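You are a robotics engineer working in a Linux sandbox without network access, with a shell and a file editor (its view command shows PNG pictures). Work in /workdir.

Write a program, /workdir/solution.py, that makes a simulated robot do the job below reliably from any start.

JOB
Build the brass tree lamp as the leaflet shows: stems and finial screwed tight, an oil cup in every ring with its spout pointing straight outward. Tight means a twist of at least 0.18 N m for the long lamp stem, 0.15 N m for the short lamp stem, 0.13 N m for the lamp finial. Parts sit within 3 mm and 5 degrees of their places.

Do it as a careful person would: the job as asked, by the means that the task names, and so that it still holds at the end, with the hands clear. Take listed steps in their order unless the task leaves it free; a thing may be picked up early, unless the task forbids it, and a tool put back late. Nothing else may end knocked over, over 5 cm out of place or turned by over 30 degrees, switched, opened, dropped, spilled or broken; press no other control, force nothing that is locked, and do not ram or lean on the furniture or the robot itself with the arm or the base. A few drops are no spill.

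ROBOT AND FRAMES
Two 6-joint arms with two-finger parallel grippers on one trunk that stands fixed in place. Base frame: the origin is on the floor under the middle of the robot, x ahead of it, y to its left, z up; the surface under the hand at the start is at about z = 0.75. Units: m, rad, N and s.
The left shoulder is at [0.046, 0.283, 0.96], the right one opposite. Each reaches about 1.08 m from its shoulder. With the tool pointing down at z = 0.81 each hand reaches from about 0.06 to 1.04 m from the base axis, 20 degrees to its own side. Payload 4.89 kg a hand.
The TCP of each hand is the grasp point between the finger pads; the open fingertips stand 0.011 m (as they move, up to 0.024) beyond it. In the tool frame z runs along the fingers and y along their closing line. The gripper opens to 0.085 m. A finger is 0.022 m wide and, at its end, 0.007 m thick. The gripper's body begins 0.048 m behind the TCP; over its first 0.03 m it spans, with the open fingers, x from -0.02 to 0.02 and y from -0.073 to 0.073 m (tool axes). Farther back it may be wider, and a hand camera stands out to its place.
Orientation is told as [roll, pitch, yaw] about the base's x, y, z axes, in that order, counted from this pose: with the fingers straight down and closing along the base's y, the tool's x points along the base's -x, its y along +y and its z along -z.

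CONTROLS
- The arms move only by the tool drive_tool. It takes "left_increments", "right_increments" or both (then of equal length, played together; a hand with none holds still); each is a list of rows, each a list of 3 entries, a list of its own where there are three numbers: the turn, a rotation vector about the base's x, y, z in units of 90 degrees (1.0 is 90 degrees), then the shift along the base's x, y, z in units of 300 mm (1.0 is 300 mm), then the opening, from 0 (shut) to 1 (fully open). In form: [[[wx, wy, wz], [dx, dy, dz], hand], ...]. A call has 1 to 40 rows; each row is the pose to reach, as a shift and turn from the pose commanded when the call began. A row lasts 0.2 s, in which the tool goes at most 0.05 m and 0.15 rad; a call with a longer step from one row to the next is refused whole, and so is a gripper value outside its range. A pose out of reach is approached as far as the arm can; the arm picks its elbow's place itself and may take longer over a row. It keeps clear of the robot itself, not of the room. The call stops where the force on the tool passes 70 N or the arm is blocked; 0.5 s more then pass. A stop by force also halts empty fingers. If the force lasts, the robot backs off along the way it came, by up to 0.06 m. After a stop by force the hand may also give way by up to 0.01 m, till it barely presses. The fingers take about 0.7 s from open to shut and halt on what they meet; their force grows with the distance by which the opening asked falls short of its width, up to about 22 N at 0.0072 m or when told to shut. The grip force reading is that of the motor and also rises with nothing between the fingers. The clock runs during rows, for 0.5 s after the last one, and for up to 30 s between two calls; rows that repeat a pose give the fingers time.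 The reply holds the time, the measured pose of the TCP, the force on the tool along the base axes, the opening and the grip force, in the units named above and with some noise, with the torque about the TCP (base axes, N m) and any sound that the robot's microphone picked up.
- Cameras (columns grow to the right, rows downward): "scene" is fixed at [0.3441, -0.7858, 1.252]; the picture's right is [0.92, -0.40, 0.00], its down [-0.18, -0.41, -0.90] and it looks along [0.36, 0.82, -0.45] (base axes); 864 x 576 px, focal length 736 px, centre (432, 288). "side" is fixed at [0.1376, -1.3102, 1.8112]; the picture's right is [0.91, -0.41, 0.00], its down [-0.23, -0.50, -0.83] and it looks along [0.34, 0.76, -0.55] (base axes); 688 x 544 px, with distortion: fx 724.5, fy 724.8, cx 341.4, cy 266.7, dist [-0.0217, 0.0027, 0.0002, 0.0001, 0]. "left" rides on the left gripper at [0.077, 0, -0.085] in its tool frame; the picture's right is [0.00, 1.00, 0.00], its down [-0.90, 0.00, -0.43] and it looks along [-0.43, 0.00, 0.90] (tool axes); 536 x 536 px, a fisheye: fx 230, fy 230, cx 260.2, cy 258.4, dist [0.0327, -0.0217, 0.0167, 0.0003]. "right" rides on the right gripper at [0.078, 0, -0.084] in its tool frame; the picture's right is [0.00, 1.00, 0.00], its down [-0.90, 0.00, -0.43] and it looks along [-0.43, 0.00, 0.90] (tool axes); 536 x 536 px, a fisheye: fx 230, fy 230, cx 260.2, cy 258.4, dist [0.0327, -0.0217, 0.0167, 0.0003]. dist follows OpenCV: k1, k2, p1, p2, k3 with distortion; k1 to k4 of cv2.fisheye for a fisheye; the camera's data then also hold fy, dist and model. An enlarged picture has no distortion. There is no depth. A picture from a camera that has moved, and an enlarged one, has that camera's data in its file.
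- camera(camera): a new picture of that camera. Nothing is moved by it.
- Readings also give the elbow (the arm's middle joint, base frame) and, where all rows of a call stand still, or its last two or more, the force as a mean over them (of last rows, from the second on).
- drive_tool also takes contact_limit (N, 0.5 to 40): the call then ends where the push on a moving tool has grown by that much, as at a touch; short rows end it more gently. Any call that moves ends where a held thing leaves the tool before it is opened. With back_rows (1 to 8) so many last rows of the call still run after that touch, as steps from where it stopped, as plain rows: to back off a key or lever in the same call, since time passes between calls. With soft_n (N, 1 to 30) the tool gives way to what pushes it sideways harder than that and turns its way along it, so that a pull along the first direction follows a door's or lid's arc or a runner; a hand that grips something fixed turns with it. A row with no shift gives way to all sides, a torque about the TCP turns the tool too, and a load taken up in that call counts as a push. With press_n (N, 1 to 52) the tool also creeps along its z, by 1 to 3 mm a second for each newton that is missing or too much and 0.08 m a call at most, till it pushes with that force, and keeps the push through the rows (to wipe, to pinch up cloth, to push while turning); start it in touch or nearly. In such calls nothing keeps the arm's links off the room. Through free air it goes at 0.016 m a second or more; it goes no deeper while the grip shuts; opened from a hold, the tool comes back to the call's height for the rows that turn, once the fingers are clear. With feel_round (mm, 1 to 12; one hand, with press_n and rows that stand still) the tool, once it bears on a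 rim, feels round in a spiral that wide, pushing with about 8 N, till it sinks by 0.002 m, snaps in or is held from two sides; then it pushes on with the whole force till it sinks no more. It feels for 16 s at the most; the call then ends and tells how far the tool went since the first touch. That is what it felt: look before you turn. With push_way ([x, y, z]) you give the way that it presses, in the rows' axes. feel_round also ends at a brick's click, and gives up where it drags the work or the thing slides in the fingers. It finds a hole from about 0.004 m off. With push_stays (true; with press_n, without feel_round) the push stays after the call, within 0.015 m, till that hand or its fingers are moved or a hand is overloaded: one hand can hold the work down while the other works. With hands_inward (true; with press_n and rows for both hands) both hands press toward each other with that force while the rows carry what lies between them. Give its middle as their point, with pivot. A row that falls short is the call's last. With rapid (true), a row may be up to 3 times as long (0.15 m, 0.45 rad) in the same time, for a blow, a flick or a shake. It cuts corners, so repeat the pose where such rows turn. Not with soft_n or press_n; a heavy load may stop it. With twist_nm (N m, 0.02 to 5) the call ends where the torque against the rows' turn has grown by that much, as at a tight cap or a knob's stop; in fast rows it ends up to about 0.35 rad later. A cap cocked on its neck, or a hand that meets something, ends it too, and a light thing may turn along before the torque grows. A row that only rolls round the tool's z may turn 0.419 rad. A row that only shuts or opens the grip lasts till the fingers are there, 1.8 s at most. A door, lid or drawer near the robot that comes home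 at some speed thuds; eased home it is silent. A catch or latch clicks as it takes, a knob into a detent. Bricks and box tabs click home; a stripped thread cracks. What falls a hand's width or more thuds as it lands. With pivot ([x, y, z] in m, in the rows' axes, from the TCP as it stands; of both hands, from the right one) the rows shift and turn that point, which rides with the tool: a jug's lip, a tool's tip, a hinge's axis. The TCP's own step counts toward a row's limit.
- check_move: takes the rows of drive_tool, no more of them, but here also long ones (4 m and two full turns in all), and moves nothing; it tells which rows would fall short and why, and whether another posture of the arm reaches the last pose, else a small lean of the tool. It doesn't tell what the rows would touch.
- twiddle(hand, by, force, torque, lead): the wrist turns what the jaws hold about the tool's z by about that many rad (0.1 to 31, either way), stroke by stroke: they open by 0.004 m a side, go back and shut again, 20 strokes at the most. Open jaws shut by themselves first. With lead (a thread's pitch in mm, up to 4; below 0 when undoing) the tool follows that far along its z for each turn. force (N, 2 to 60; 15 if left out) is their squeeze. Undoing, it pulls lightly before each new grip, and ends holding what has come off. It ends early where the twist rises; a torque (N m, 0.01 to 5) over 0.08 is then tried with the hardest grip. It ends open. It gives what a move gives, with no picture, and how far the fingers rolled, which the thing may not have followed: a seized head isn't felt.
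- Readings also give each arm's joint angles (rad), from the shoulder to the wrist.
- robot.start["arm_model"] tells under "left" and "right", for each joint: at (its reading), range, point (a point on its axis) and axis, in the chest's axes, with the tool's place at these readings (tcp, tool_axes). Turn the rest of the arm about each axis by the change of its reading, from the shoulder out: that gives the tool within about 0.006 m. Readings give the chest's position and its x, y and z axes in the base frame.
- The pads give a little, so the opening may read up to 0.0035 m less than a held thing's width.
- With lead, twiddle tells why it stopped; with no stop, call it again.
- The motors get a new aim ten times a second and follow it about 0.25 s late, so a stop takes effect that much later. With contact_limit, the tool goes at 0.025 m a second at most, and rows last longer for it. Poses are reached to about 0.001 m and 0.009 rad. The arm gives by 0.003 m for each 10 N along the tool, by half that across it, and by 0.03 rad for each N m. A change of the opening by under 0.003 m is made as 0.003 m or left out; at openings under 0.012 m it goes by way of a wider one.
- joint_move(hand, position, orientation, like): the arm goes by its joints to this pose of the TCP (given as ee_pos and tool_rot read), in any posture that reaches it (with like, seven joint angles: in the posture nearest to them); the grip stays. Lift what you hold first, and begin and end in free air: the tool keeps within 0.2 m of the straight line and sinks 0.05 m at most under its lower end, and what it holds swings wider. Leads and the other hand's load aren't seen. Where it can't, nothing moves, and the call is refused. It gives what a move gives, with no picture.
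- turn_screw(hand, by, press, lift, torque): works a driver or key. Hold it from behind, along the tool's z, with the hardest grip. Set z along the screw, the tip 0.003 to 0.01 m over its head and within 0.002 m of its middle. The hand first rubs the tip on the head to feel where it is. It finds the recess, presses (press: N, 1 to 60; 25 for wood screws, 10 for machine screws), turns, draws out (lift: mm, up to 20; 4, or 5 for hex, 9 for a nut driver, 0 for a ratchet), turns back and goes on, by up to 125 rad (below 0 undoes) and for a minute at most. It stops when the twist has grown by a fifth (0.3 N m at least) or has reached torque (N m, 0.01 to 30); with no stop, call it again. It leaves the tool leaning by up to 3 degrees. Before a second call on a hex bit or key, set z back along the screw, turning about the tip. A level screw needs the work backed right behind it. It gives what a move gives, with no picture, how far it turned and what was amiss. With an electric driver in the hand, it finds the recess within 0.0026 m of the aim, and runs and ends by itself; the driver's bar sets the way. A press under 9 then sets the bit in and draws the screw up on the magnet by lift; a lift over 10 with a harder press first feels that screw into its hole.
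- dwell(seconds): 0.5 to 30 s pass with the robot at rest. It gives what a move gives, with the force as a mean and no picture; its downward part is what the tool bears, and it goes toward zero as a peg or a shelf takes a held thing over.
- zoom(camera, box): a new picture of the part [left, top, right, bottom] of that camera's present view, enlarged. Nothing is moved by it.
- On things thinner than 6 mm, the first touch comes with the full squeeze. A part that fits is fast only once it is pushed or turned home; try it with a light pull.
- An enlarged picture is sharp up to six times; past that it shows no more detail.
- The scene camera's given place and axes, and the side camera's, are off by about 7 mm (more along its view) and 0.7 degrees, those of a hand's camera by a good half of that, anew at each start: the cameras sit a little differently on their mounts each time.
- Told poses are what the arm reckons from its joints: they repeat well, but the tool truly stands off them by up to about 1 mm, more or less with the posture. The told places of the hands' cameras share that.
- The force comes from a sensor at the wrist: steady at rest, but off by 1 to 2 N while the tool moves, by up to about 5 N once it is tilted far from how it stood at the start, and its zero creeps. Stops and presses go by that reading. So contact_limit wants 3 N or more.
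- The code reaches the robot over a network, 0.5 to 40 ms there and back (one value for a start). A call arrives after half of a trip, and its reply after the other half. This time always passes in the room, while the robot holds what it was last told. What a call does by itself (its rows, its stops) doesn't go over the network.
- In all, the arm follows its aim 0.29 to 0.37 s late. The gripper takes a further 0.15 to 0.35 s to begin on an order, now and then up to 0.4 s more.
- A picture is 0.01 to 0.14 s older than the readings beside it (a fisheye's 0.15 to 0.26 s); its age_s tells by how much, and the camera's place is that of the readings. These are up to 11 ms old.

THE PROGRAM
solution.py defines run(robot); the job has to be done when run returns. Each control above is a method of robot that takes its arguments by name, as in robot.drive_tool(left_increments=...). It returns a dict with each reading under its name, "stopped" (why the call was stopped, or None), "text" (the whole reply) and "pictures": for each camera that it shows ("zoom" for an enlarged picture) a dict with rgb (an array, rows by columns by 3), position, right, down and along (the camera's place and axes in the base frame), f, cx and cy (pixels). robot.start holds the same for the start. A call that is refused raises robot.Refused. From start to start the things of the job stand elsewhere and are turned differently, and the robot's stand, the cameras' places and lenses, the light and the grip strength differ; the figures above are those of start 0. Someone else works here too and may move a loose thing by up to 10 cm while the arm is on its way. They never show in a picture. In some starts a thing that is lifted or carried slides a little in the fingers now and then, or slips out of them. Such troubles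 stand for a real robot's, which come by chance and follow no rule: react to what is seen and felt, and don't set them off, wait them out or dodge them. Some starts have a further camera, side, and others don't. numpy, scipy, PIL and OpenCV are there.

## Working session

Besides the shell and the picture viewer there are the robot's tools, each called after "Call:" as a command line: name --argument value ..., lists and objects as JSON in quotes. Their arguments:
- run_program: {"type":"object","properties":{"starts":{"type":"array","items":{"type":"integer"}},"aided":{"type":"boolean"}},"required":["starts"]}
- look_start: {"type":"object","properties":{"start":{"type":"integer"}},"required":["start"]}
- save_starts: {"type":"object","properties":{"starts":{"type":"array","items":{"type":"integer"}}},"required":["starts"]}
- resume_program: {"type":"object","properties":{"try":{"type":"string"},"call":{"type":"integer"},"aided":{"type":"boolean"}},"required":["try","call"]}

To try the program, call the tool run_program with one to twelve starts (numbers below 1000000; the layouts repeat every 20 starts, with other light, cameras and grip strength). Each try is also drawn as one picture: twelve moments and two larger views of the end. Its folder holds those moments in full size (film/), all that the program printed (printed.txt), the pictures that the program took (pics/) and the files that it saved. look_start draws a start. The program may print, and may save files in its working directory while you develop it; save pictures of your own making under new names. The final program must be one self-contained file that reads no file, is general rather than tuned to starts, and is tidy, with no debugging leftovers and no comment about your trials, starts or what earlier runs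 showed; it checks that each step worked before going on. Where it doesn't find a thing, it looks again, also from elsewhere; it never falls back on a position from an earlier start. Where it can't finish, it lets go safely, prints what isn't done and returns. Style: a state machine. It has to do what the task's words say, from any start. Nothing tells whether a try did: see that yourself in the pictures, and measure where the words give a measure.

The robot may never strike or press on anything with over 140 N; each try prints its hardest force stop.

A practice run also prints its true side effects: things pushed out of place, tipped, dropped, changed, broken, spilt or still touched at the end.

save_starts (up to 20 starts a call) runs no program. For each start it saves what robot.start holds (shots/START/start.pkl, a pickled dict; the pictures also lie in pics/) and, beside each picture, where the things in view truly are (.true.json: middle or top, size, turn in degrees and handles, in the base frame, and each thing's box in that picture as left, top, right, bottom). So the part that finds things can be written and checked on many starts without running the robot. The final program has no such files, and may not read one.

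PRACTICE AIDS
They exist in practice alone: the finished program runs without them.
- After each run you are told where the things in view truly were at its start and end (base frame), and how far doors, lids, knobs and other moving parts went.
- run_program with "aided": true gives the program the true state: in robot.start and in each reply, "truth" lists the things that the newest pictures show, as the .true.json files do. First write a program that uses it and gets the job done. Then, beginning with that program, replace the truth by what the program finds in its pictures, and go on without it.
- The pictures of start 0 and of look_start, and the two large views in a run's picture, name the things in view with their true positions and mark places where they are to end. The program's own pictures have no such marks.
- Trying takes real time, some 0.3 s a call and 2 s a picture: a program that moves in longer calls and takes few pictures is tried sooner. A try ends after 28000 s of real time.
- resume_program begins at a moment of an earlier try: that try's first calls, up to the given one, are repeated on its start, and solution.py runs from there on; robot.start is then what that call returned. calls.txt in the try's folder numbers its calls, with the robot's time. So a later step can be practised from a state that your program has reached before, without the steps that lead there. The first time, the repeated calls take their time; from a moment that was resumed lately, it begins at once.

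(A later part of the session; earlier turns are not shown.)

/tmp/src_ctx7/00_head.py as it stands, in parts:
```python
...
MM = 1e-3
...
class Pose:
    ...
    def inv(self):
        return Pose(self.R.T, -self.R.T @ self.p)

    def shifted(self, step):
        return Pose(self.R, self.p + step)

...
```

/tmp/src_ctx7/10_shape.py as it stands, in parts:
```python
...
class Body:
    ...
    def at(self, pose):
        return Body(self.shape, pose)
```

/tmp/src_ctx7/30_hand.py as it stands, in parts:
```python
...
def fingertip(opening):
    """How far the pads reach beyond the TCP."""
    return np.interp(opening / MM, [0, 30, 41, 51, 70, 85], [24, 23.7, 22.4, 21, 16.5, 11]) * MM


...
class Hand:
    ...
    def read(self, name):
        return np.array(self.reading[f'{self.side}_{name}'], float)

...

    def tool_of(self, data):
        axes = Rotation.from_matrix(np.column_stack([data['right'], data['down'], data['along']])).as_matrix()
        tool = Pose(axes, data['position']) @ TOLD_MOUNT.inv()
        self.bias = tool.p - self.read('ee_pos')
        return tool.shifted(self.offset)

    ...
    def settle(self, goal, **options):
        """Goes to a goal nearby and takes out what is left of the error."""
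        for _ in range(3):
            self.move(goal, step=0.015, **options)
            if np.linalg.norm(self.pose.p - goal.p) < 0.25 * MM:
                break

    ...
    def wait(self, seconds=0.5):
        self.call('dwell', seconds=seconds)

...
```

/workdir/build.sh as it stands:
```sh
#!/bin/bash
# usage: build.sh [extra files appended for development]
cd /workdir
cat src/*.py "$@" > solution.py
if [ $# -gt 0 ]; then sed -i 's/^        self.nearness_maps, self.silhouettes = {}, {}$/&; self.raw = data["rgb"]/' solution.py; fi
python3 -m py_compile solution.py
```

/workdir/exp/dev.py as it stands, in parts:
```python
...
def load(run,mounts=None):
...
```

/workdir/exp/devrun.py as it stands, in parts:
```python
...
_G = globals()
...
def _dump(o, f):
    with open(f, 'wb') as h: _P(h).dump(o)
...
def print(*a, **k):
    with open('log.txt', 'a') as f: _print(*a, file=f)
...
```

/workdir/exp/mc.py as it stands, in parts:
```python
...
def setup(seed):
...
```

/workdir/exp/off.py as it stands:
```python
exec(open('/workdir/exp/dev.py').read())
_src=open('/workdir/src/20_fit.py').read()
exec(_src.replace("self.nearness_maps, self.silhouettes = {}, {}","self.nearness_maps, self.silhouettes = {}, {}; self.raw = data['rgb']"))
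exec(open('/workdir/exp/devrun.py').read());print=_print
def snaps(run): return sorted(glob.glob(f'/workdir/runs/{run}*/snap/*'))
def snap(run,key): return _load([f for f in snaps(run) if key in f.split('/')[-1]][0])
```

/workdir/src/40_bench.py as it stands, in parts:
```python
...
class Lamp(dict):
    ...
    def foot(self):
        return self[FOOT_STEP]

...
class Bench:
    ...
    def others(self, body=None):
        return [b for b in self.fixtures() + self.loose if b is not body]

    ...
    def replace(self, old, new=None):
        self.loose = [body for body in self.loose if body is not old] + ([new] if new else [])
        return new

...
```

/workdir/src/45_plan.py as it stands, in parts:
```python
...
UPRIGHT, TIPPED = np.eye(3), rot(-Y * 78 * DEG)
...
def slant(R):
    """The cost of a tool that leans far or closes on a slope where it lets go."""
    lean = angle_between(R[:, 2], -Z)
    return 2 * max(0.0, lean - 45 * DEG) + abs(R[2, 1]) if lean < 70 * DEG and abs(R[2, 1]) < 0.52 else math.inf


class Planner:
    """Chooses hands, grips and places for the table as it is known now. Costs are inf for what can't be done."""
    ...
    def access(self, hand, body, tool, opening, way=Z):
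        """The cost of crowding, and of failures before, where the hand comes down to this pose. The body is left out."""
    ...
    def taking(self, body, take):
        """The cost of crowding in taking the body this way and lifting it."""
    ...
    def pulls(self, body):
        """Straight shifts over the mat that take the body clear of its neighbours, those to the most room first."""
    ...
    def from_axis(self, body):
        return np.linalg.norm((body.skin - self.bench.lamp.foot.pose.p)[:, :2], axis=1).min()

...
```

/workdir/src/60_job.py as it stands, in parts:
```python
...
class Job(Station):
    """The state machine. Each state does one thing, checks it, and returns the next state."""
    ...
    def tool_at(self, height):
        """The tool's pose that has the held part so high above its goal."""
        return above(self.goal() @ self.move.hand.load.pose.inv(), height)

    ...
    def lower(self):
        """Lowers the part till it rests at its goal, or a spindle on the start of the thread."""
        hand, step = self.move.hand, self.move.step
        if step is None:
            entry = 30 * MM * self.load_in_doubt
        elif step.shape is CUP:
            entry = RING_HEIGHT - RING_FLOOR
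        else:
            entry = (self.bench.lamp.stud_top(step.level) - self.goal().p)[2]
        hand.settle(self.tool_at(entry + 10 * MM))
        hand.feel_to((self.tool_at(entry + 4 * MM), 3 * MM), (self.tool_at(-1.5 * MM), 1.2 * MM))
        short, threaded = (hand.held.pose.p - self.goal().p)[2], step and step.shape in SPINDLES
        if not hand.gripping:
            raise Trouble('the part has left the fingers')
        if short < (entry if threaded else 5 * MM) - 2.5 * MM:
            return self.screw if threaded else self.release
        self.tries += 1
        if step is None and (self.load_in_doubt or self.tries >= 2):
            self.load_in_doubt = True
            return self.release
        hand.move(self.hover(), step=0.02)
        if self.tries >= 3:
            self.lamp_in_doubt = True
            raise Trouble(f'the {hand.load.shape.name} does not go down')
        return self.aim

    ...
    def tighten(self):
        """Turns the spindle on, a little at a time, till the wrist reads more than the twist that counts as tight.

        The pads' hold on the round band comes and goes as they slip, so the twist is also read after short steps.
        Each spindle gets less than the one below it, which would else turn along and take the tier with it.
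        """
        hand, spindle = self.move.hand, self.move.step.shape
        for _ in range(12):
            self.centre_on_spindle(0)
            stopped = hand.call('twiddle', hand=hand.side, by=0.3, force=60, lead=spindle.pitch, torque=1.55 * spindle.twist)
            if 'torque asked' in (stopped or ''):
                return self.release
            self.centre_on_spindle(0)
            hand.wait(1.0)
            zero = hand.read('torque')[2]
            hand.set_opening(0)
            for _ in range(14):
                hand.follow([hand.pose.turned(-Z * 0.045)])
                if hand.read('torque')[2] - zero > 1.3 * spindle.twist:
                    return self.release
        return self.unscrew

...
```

View /workdir/v/z.png

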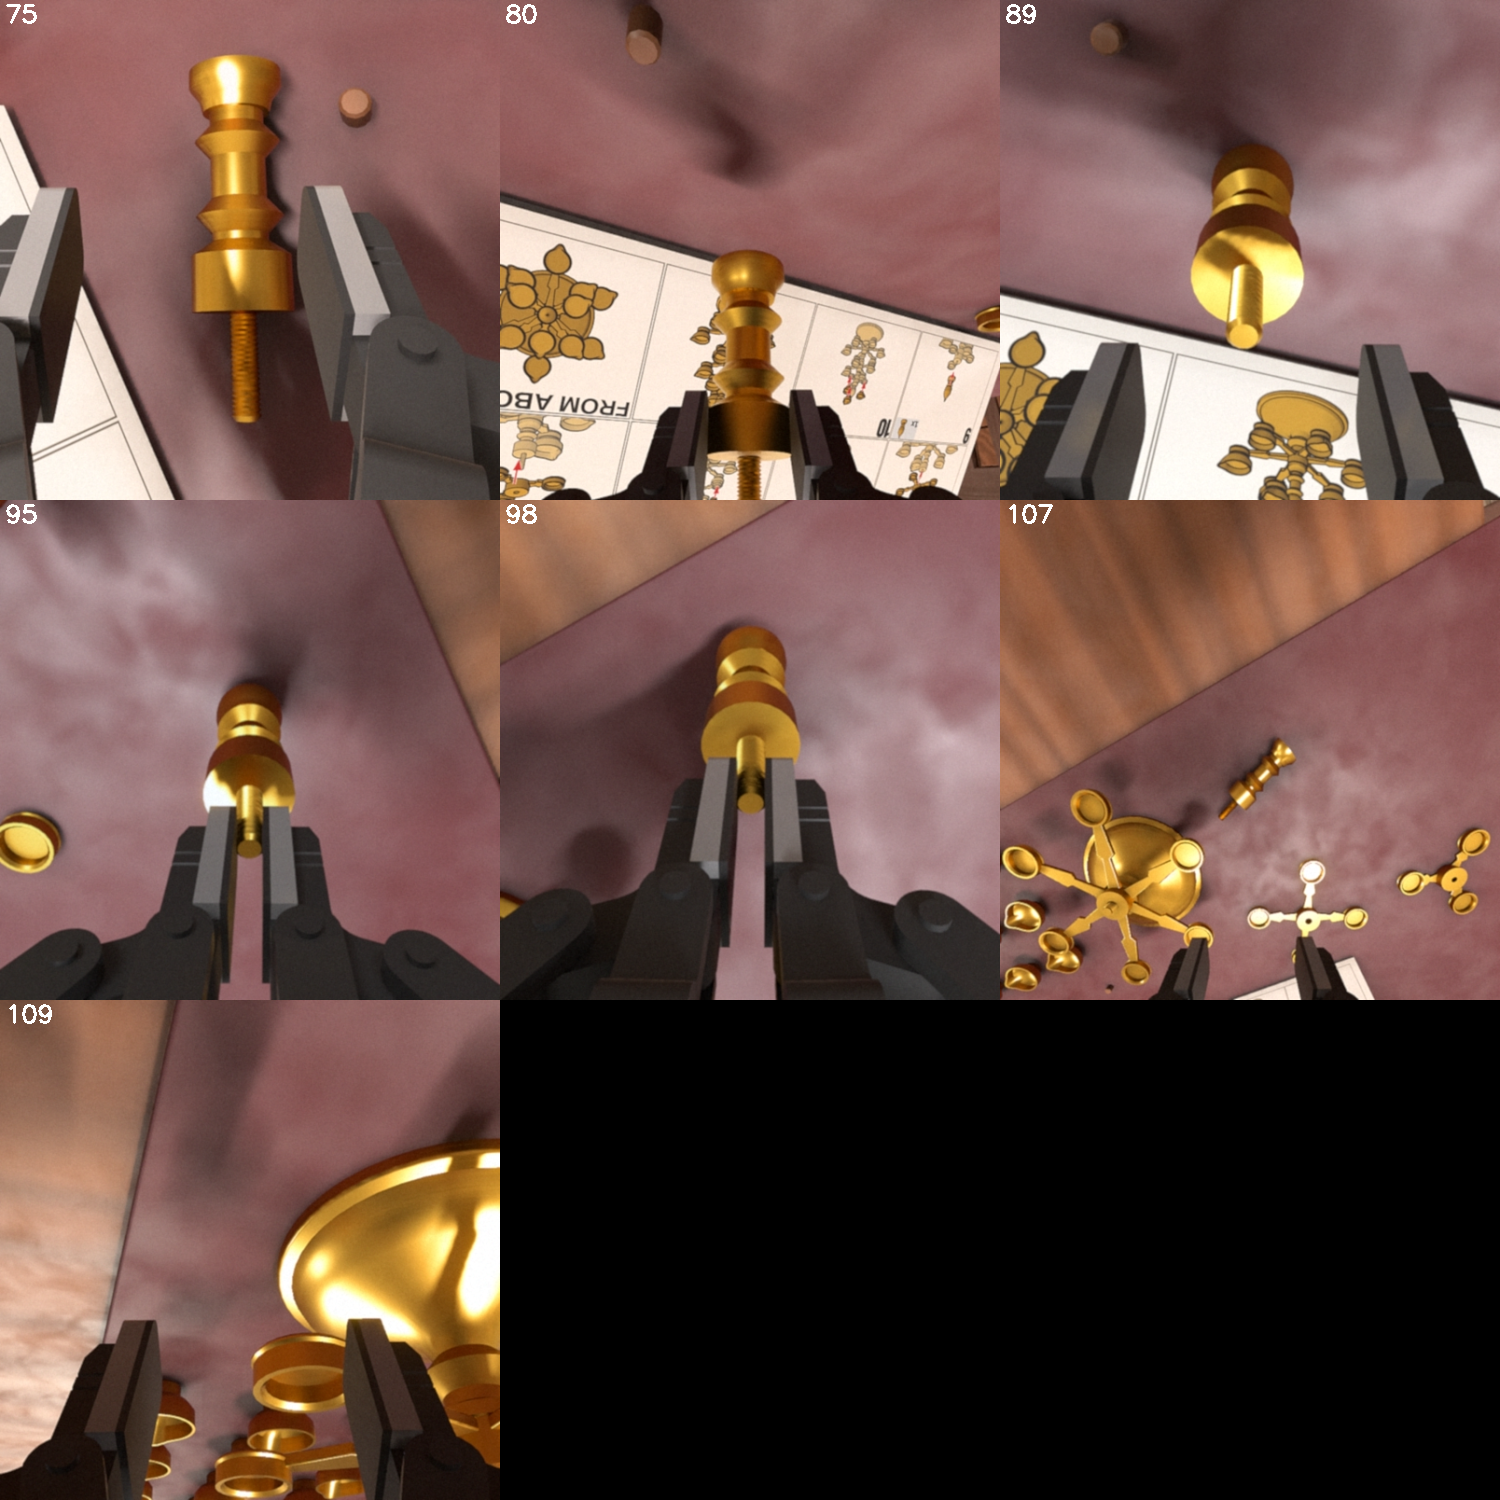

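```bash
cd /workdir && rm -rf /tmp/src_041 && cp -r src /tmp/src_041 && python - <<'E'
def rep(a,b):
    global s
    assert s.count(a)==1,a
    s=s.replace(a,b)
p='src/30_hand.py'
s=open(p).read()
rep('''    def tool_of(self, data):
''','''    def note_slip(self):
        """Takes a load to hang by its upper end, if the fingers have closed on a thinner place than its hold."""
        if self.gripping and self.opening < self.load.shape.hold.width - 4 * MM:
            pose = self.load.pose
            pinched = pose.inv()(Z * fingertip(self.opening))[2]
            self.load = self.load.at(pose.shifted(pose.axis * (pinched - self.load.shape.height + 15 * MM)))

    def tool_of(self, data):
''')
open(p,'w').write(s)
p='src/60_job.py'
s=open(p).read()
rep('''                hand.wait(1.0)
            if not (hand.load and hand.gripping)''','''                hand.wait(1.0)
                hand.note_slip()
            if not (hand.load and hand.gripping)''')
rep('''        hand.settle(self.tool_at(entry + 10 * MM))
''','''        hand.settle(self.tool_at(entry + 10 * MM), contact_limit=10.0)
''')
open(p,'w').write(s)
E
./build.sh exp/devrun.py; python - <<'E'
exec(open('/workdir/exp/off.py').read())
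job, name, n = snap('042_start8027', '0111_lift')
_dump((job, 'recover', 92), '/tmp/slid.pkl')
print(job.hands[1].pose.p, job.hands[1].load.pose.p, job.hands[0].pose.p)
E
echo /tmp/slid.pkl > exp/resume.txt; cat > exp/hook.py <<'E'
_G['_VERBOSE'] = True
_s = Job.screw
def screw(self): return None
Job.screw = screw
E
```

```text
[ 0.836 -0.092  0.837] [ 0.    -0.     0.078] [0.45  0.449 1.08 ]
```

Call:
resume_program --try "041_start8027" --call 92

```text
start 8027: the program crashed; ended at 258 s after 0 calls; force stops 0; side effects: gl stem0 is still touched; picture: runs/043_start8027/film.png
truly, at the start (base frame, m): lamp foot middle [0.67, 0.0, 0.81], turned -90.0 degrees; oil cup middle [0.575, -0.159, 0.772], turned -90.0 degrees; oil cup middle [0.575, -0.234, 0.772], turned -90.0 degrees; oil cup middle [0.575, -0.309, 0.772], turned -90.0 degrees; large lamp tier middle [0.65, 0.305, 0.767], turned 0.0 degrees; oil cup middle [0.649, -0.159, 0.772], turned -90.0 degrees; oil cup middle [0.649, -0.234, 0.772], turned -90.0 degrees; medium lamp tier middle [0.81, 0.165, 0.767], turned -70.0 degrees; oil cup middle [0.575, -0.384, 0.772], turned -90.0 degrees; oil cup middle [0.649, -0.309, 0.772], turned -90.0 degrees; oil cup middle [0.649, -0.384, 0.772], turned -90.0 degrees; oil cup middle [0.723, -0.159, 0.772], turned -90.0 degrees; small lamp tier middle [0.841, 0.348, 0.767], turned -75.0 degrees; oil cup middle [0.723, -0.234, 0.772], turned -90.0 degrees; oil cup middle [0.723, -0.309, 0.772], turned -90.0 degrees; oil cup middle [0.723, -0.384, 0.772], turned -90.0 degrees
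truly, at the end (base frame, m): lamp foot middle [0.67, 0.0, 0.81], turned -90.0 degrees; oil cup middle [0.575, -0.159, 0.772], turned -90.0 degrees; oil cup middle [0.575, -0.234, 0.772], turned -90.0 degrees; oil cup middle [0.575, -0.309, 0.772], turned -90.0 degrees; large lamp tier middle [0.67, -0.001, 0.842], turned -30.0 degrees; oil cup middle [0.649, -0.159, 0.772], turned -90.0 degrees; oil cup middle [0.649, -0.234, 0.772], turned -90.0 degrees; medium lamp tier middle [0.81, 0.165, 0.767], turned -70.0 degrees; oil cup middle [0.575, -0.384, 0.772], turned -90.0 degrees; oil cup middle [0.649, -0.309, 0.772], turned -90.0 degrees; oil cup middle [0.649, -0.384, 0.772], turned -90.0 degrees; oil cup middle [0.723, -0.159, 0.772], turned -90.0 degrees; small lamp tier middle [0.841, 0.348, 0.767], turned -75.0 degrees; oil cup middle [0.723, -0.234, 0.772], turned -90.0 degrees; oil cup middle [0.723, -0.309, 0.772], turned -90.0 degrees; oil cup middle [0.723, -0.384, 0.772], turned -90.0 degrees
Traceback (most recent call last):
  File "solution.py", line 2387, in run
    _run(robot)
    ~~~~^^^^^^^
  File "solution.py", line 2345, in run
    job.run(getattr(job, name))
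    ~~~~~~~^^^^^^^^^^^^^^^^^^^^
  File "solution.py", line 1866, in run
    state = state()
  File "solution.py", line 2294, in state
    _dump((self, name, spy.n), f'snap/{spy.n:04d}_{name}.pkl')
                       ^^^^^
AttributeError: 'NoneType' object has no attribute 'n'
```

```bash
cd /workdir && echo 'for h in job.hands: h.robot = spy' >> exp/hook.py
```

```text
(no output)
```

Call:
resume_program --try "041_start8027" --call 92

```text
start 8027: the program ran to its end; ended at 310 s after 24 calls; force stops 0; side effects: gl stem0 is still touched; picture: runs/044_start8027/film.png
truly, at the start (base frame, m): lamp foot middle [0.67, 0.0, 0.81], turned -90.0 degrees; oil cup middle [0.575, -0.159, 0.772], turned -90.0 degrees; oil cup middle [0.575, -0.234, 0.772], turned -90.0 degrees; oil cup middle [0.575, -0.309, 0.772], turned -90.0 degrees; large lamp tier middle [0.65, 0.305, 0.767], turned 0.0 degrees; oil cup middle [0.649, -0.159, 0.772], turned -90.0 degrees; oil cup middle [0.649, -0.234, 0.772], turned -90.0 degrees; medium lamp tier middle [0.81, 0.165, 0.767], turned -70.0 degrees; oil cup middle [0.575, -0.384, 0.772], turned -90.0 degrees; oil cup middle [0.649, -0.309, 0.772], turned -90.0 degrees; oil cup middle [0.649, -0.384, 0.772], turned -90.0 degrees; oil cup middle [0.723, -0.159, 0.772], turned -90.0 degrees; small lamp tier middle [0.841, 0.348, 0.767], turned -75.0 degrees; oil cup middle [0.723, -0.234, 0.772], turned -90.0 degrees; oil cup middle [0.723, -0.309, 0.772], turned -90.0 degrees; oil cup middle [0.723, -0.384, 0.772], turned -90.0 degrees
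truly, at the end (base frame, m): lamp foot middle [0.67, 0.0, 0.81], turned -90.0 degrees; oil cup middle [0.575, -0.159, 0.772], turned -90.0 degrees; oil cup middle [0.575, -0.234, 0.772], turned -90.0 degrees; oil cup middle [0.575, -0.309, 0.772], turned -90.0 degrees; large lamp tier middle [0.669, -0.001, 0.842], turned -30.0 degrees; oil cup middle [0.649, -0.159, 0.772], turned -90.0 degrees; oil cup middle [0.649, -0.234, 0.772], turned -90.0 degrees; medium lamp tier middle [0.81, 0.165, 0.767], turned -70.0 degrees; oil cup middle [0.575, -0.384, 0.772], turned -90.0 degrees; oil cup middle [0.649, -0.309, 0.772], turned -90.0 degrees; oil cup middle [0.649, -0.384, 0.772], turned -90.0 degrees; oil cup middle [0.723, -0.159, 0.772], turned -90.0 degrees; small lamp tier middle [0.841, 0.348, 0.767], turned -75.0 degrees; oil cup middle [0.723, -0.234, 0.772], turned -90.0 degrees; oil cup middle [0.723, -0.309, 0.772], turned -90.0 degrees; oil cup middle [0.723, -0.384, 0.772], turned -90.0 degrees
```

```bash
cd /workdir && cut -c1-200 runs/044_start8027/log.txt | head -70
```

```text
[92 t=0 cpu=0] recover
      wait: Tz 0.000 op 7.7 yaw -2.869
[93 t=260 cpu=1] carry
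    #94 r 26 rows {} -> None F[-0.5 -0.1 -1.8] T[ 0.03 -0.07  0.01] op 7.7
[94 t=267 cpu=1] aim
    held: shift [0.67 0.1  9.18] turn [-0.2 -0.7  0. ] agr 0.15->0.84 like 0.94
[95 t=267 cpu=2] lower
    #96 r 8 rows {'contact_limit': 10.0} -> None F[ 0.2 -0.2 -1.5] T[0.05 0.04 0.02] op 7.7
    #97 r 3 rows {'contact_limit': 10.0} -> None F[-0.1 -0.3 -2. ] T[ 0.07 -0.01  0.03] op 7.7
    #98 r 3 rows {'contact_limit': 10.0} -> None F[ 0.3 -0.4 -1.6] T[0.06 0.06 0.02] op 7.7
    #99 r 8 rows {'contact_limit': 4.0} -> stopped in row 8 (right hand): touch F[-0.8  0.8 -2.3] T[-0.1  -0.08  0.02] op 7.7
      felt True off goal [0.51 0.27 2.57]
[99 t=274 cpu=2] release
    #100 r 4 rows {} -> None F[-0.9  0.9  0.1] T[-0.11 -0.11  0.02] op 37.6
    #101 r 9 rows {} -> None F[-0.4  0.4  0.5] T[-0.03 -0.05  0.  ] op 37.6
[101 t=279 cpu=2] choose
[101 t=279 cpu=2] approach l long lamp stem [0.626 0.186 0.808] -> long lamp stem tilt 0->0 lean 0 w 28
    #102 r 24 rows {} -> None F[0.4 0.7 0.3] T[-0.08  0.08  0.01] op 37.6
    #103 l 16 rows {} -> None F[0.  0.5 0.2] T[-0.06  0.01  0.  ] op 42.3
    close: shift [0.61 0.64 0.  ] turn 0.3 agr 0.87 like 0.93
[104 t=289 cpu=3] grasp
    #105 l 18 rows {'contact_limit': 4.0} -> None F[ 0.1 -0.3  0. ] T[0.04 0.01 0.01] op 42.3
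      felt False off goal [ 0.37  0.06 -0.42]
    #106 l 4 rows {} -> None F[-0.2 -0.7  0.4] T[0.03 0.02 0.02] op 26.9
[106 t=295 cpu=3] lift
    #107 l 9 rows {} -> None F[ 0.4 -0.1 -2.6] T[ 0.01  0.06 -0.01] op 26.9
[107 t=298 cpu=3] carry
    #108 l 15 rows {} -> None F[ 0.1  0.  -2.5] T[0.01 0.02 0.  ] op 26.9
[108 t=302 cpu=3] aim
    held: shift [-0.02 -0.01  0.25] turn [ 0.1 -0.1 -0.1] agr 0.86->0.87 like 0.97
    lamp: shift [-0.49 -0.07 -0.13] yaws [0.1] agr [0.86 0.74]
[109 t=302 cpu=4] lower
    #110 l 7 rows {'contact_limit': 10.0} -> None F[ 0.1  0.  -1.6] T[0.03 0.02 0.01] op 26.9
    #111 l 3 rows {'contact_limit': 10.0} -> None F[ 0.2  0.  -1.9] T[0.02 0.01 0.  ] op 26.9
    #112 l 3 rows {'contact_limit': 10.0} -> None F[ 0.4  0.1 -2.2] T[0.   0.04 0.  ] op 26.9
    #113 l 17 rows {'contact_limit': 4.0} -> stopped in row 12 (left hand): touch F[ 0.7  0.5 -2.5] T[0.03 0.01 0.01] op 26.9
      felt True off goal [-0.02 -0.06  7.09]
```

```bash
cd /workdir && rm exp/hook.py && sed -i 's/self.load.shape.height + 15 \* MM/self.load.shape.height + 9 * MM/' src/30_hand.py && cat > exp/r10.py <<'E'
import sys; sys.argv = sys.argv[:1]
exec(open('/workdir/exp/mc.py').read())
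for seed in (2079, 2206):
    job, odd, ff, txt, rng = setup(seed); b = job.bench
    P = Planner(b, job.hands)
    print(txt, 'foot', b.lamp.foot.pose.p, 'axis', odd.pose.axis, 'from axis', P.from_axis(odd), 'leaflet', b.leaflet.pose.p)
    print('  near', [(o.shape.name, round(cKDTree(odd.skin).query(o.skin)[0].min() / MM)) for o in b.others(odd) if cKDTree(odd.skin).query(o.skin)[0].min() < 0.05])
    takes = P.takes(odd); ok = [t for t in takes if P.taking(odd, t) < math.inf]
    print('  takes', len(takes), 'takeable', len(ok), 'reachable', [sum(P.access(t.hand, odd, odd.pose @ t.grip.tool, t.grip.opening, t.grip.way) < math.inf for t in P.takes(odd, False, h)) for h in (odd.shape.hold, *odd.shape.end_holds)], 'pulls', len(P.pulls(odd)))
    for t in ok[:5]: print('    ', t.hand.side, (odd.pose @ t.grip.tool).axis, t.grip.way, 'slant up %.2f lying %.2f' % (slant(UPRIGHT @ t.grip.tool.R), slant(odd.pose.R @ t.grip.tool.R)))
E
python exp/r10.py
```

```text
4010 drop k15 lamp finial [ 0.007 -0.123] tilt 92 foot [0.77  0.05  0.759] axis [ 0.947 -0.32  -0.031] from axis 0.10086667475348547 leaflet [1.002 0.046 0.759]
  near [('lamp foot', 30)]
  takes 458 takeable 0 reachable [0, 0] pulls 19
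6092 drop k15 lamp finial [ 0.083 -0.074] tilt 92 foot [0.669 0.05  0.759] axis [ 0.973  0.23  -0.031] from axis 0.08137394683151436 leaflet [0.899 0.043 0.759]
  near [('lamp foot', 11), ('large lamp tier', 47), ('oil cup', 50)]
  takes 470 takeable 0 reachable [0, 0] pulls 13
```

```bash
cd /workdir && ./build.sh && python -m py_compile solution.py && diff /tmp/clean_041.py solution.py; cp solution.py /tmp/clean_045.py; pgrep -fa mc.py
```

```text
1017a1018,1024
>     def note_slip(self):
>         """Takes a load to hang by its upper end, if the fingers have closed on a thinner place than its hold."""
>         if self.gripping and self.opening < self.load.shape.hold.width - 4 * MM:
>             pose = self.load.pose
>             pinched = pose.inv()(Z * fingertip(self.opening))[2]
>             self.load = self.load.at(pose.shifted(pose.axis * (pinched - self.load.shape.height + 9 * MM)))
> 
2041c2048
<         hand.settle(self.tool_at(entry + 10 * MM))
---
>         hand.settle(self.tool_at(entry + 10 * MM), contact_limit=10.0)
2182a2190
>                 hand.note_slip()
```

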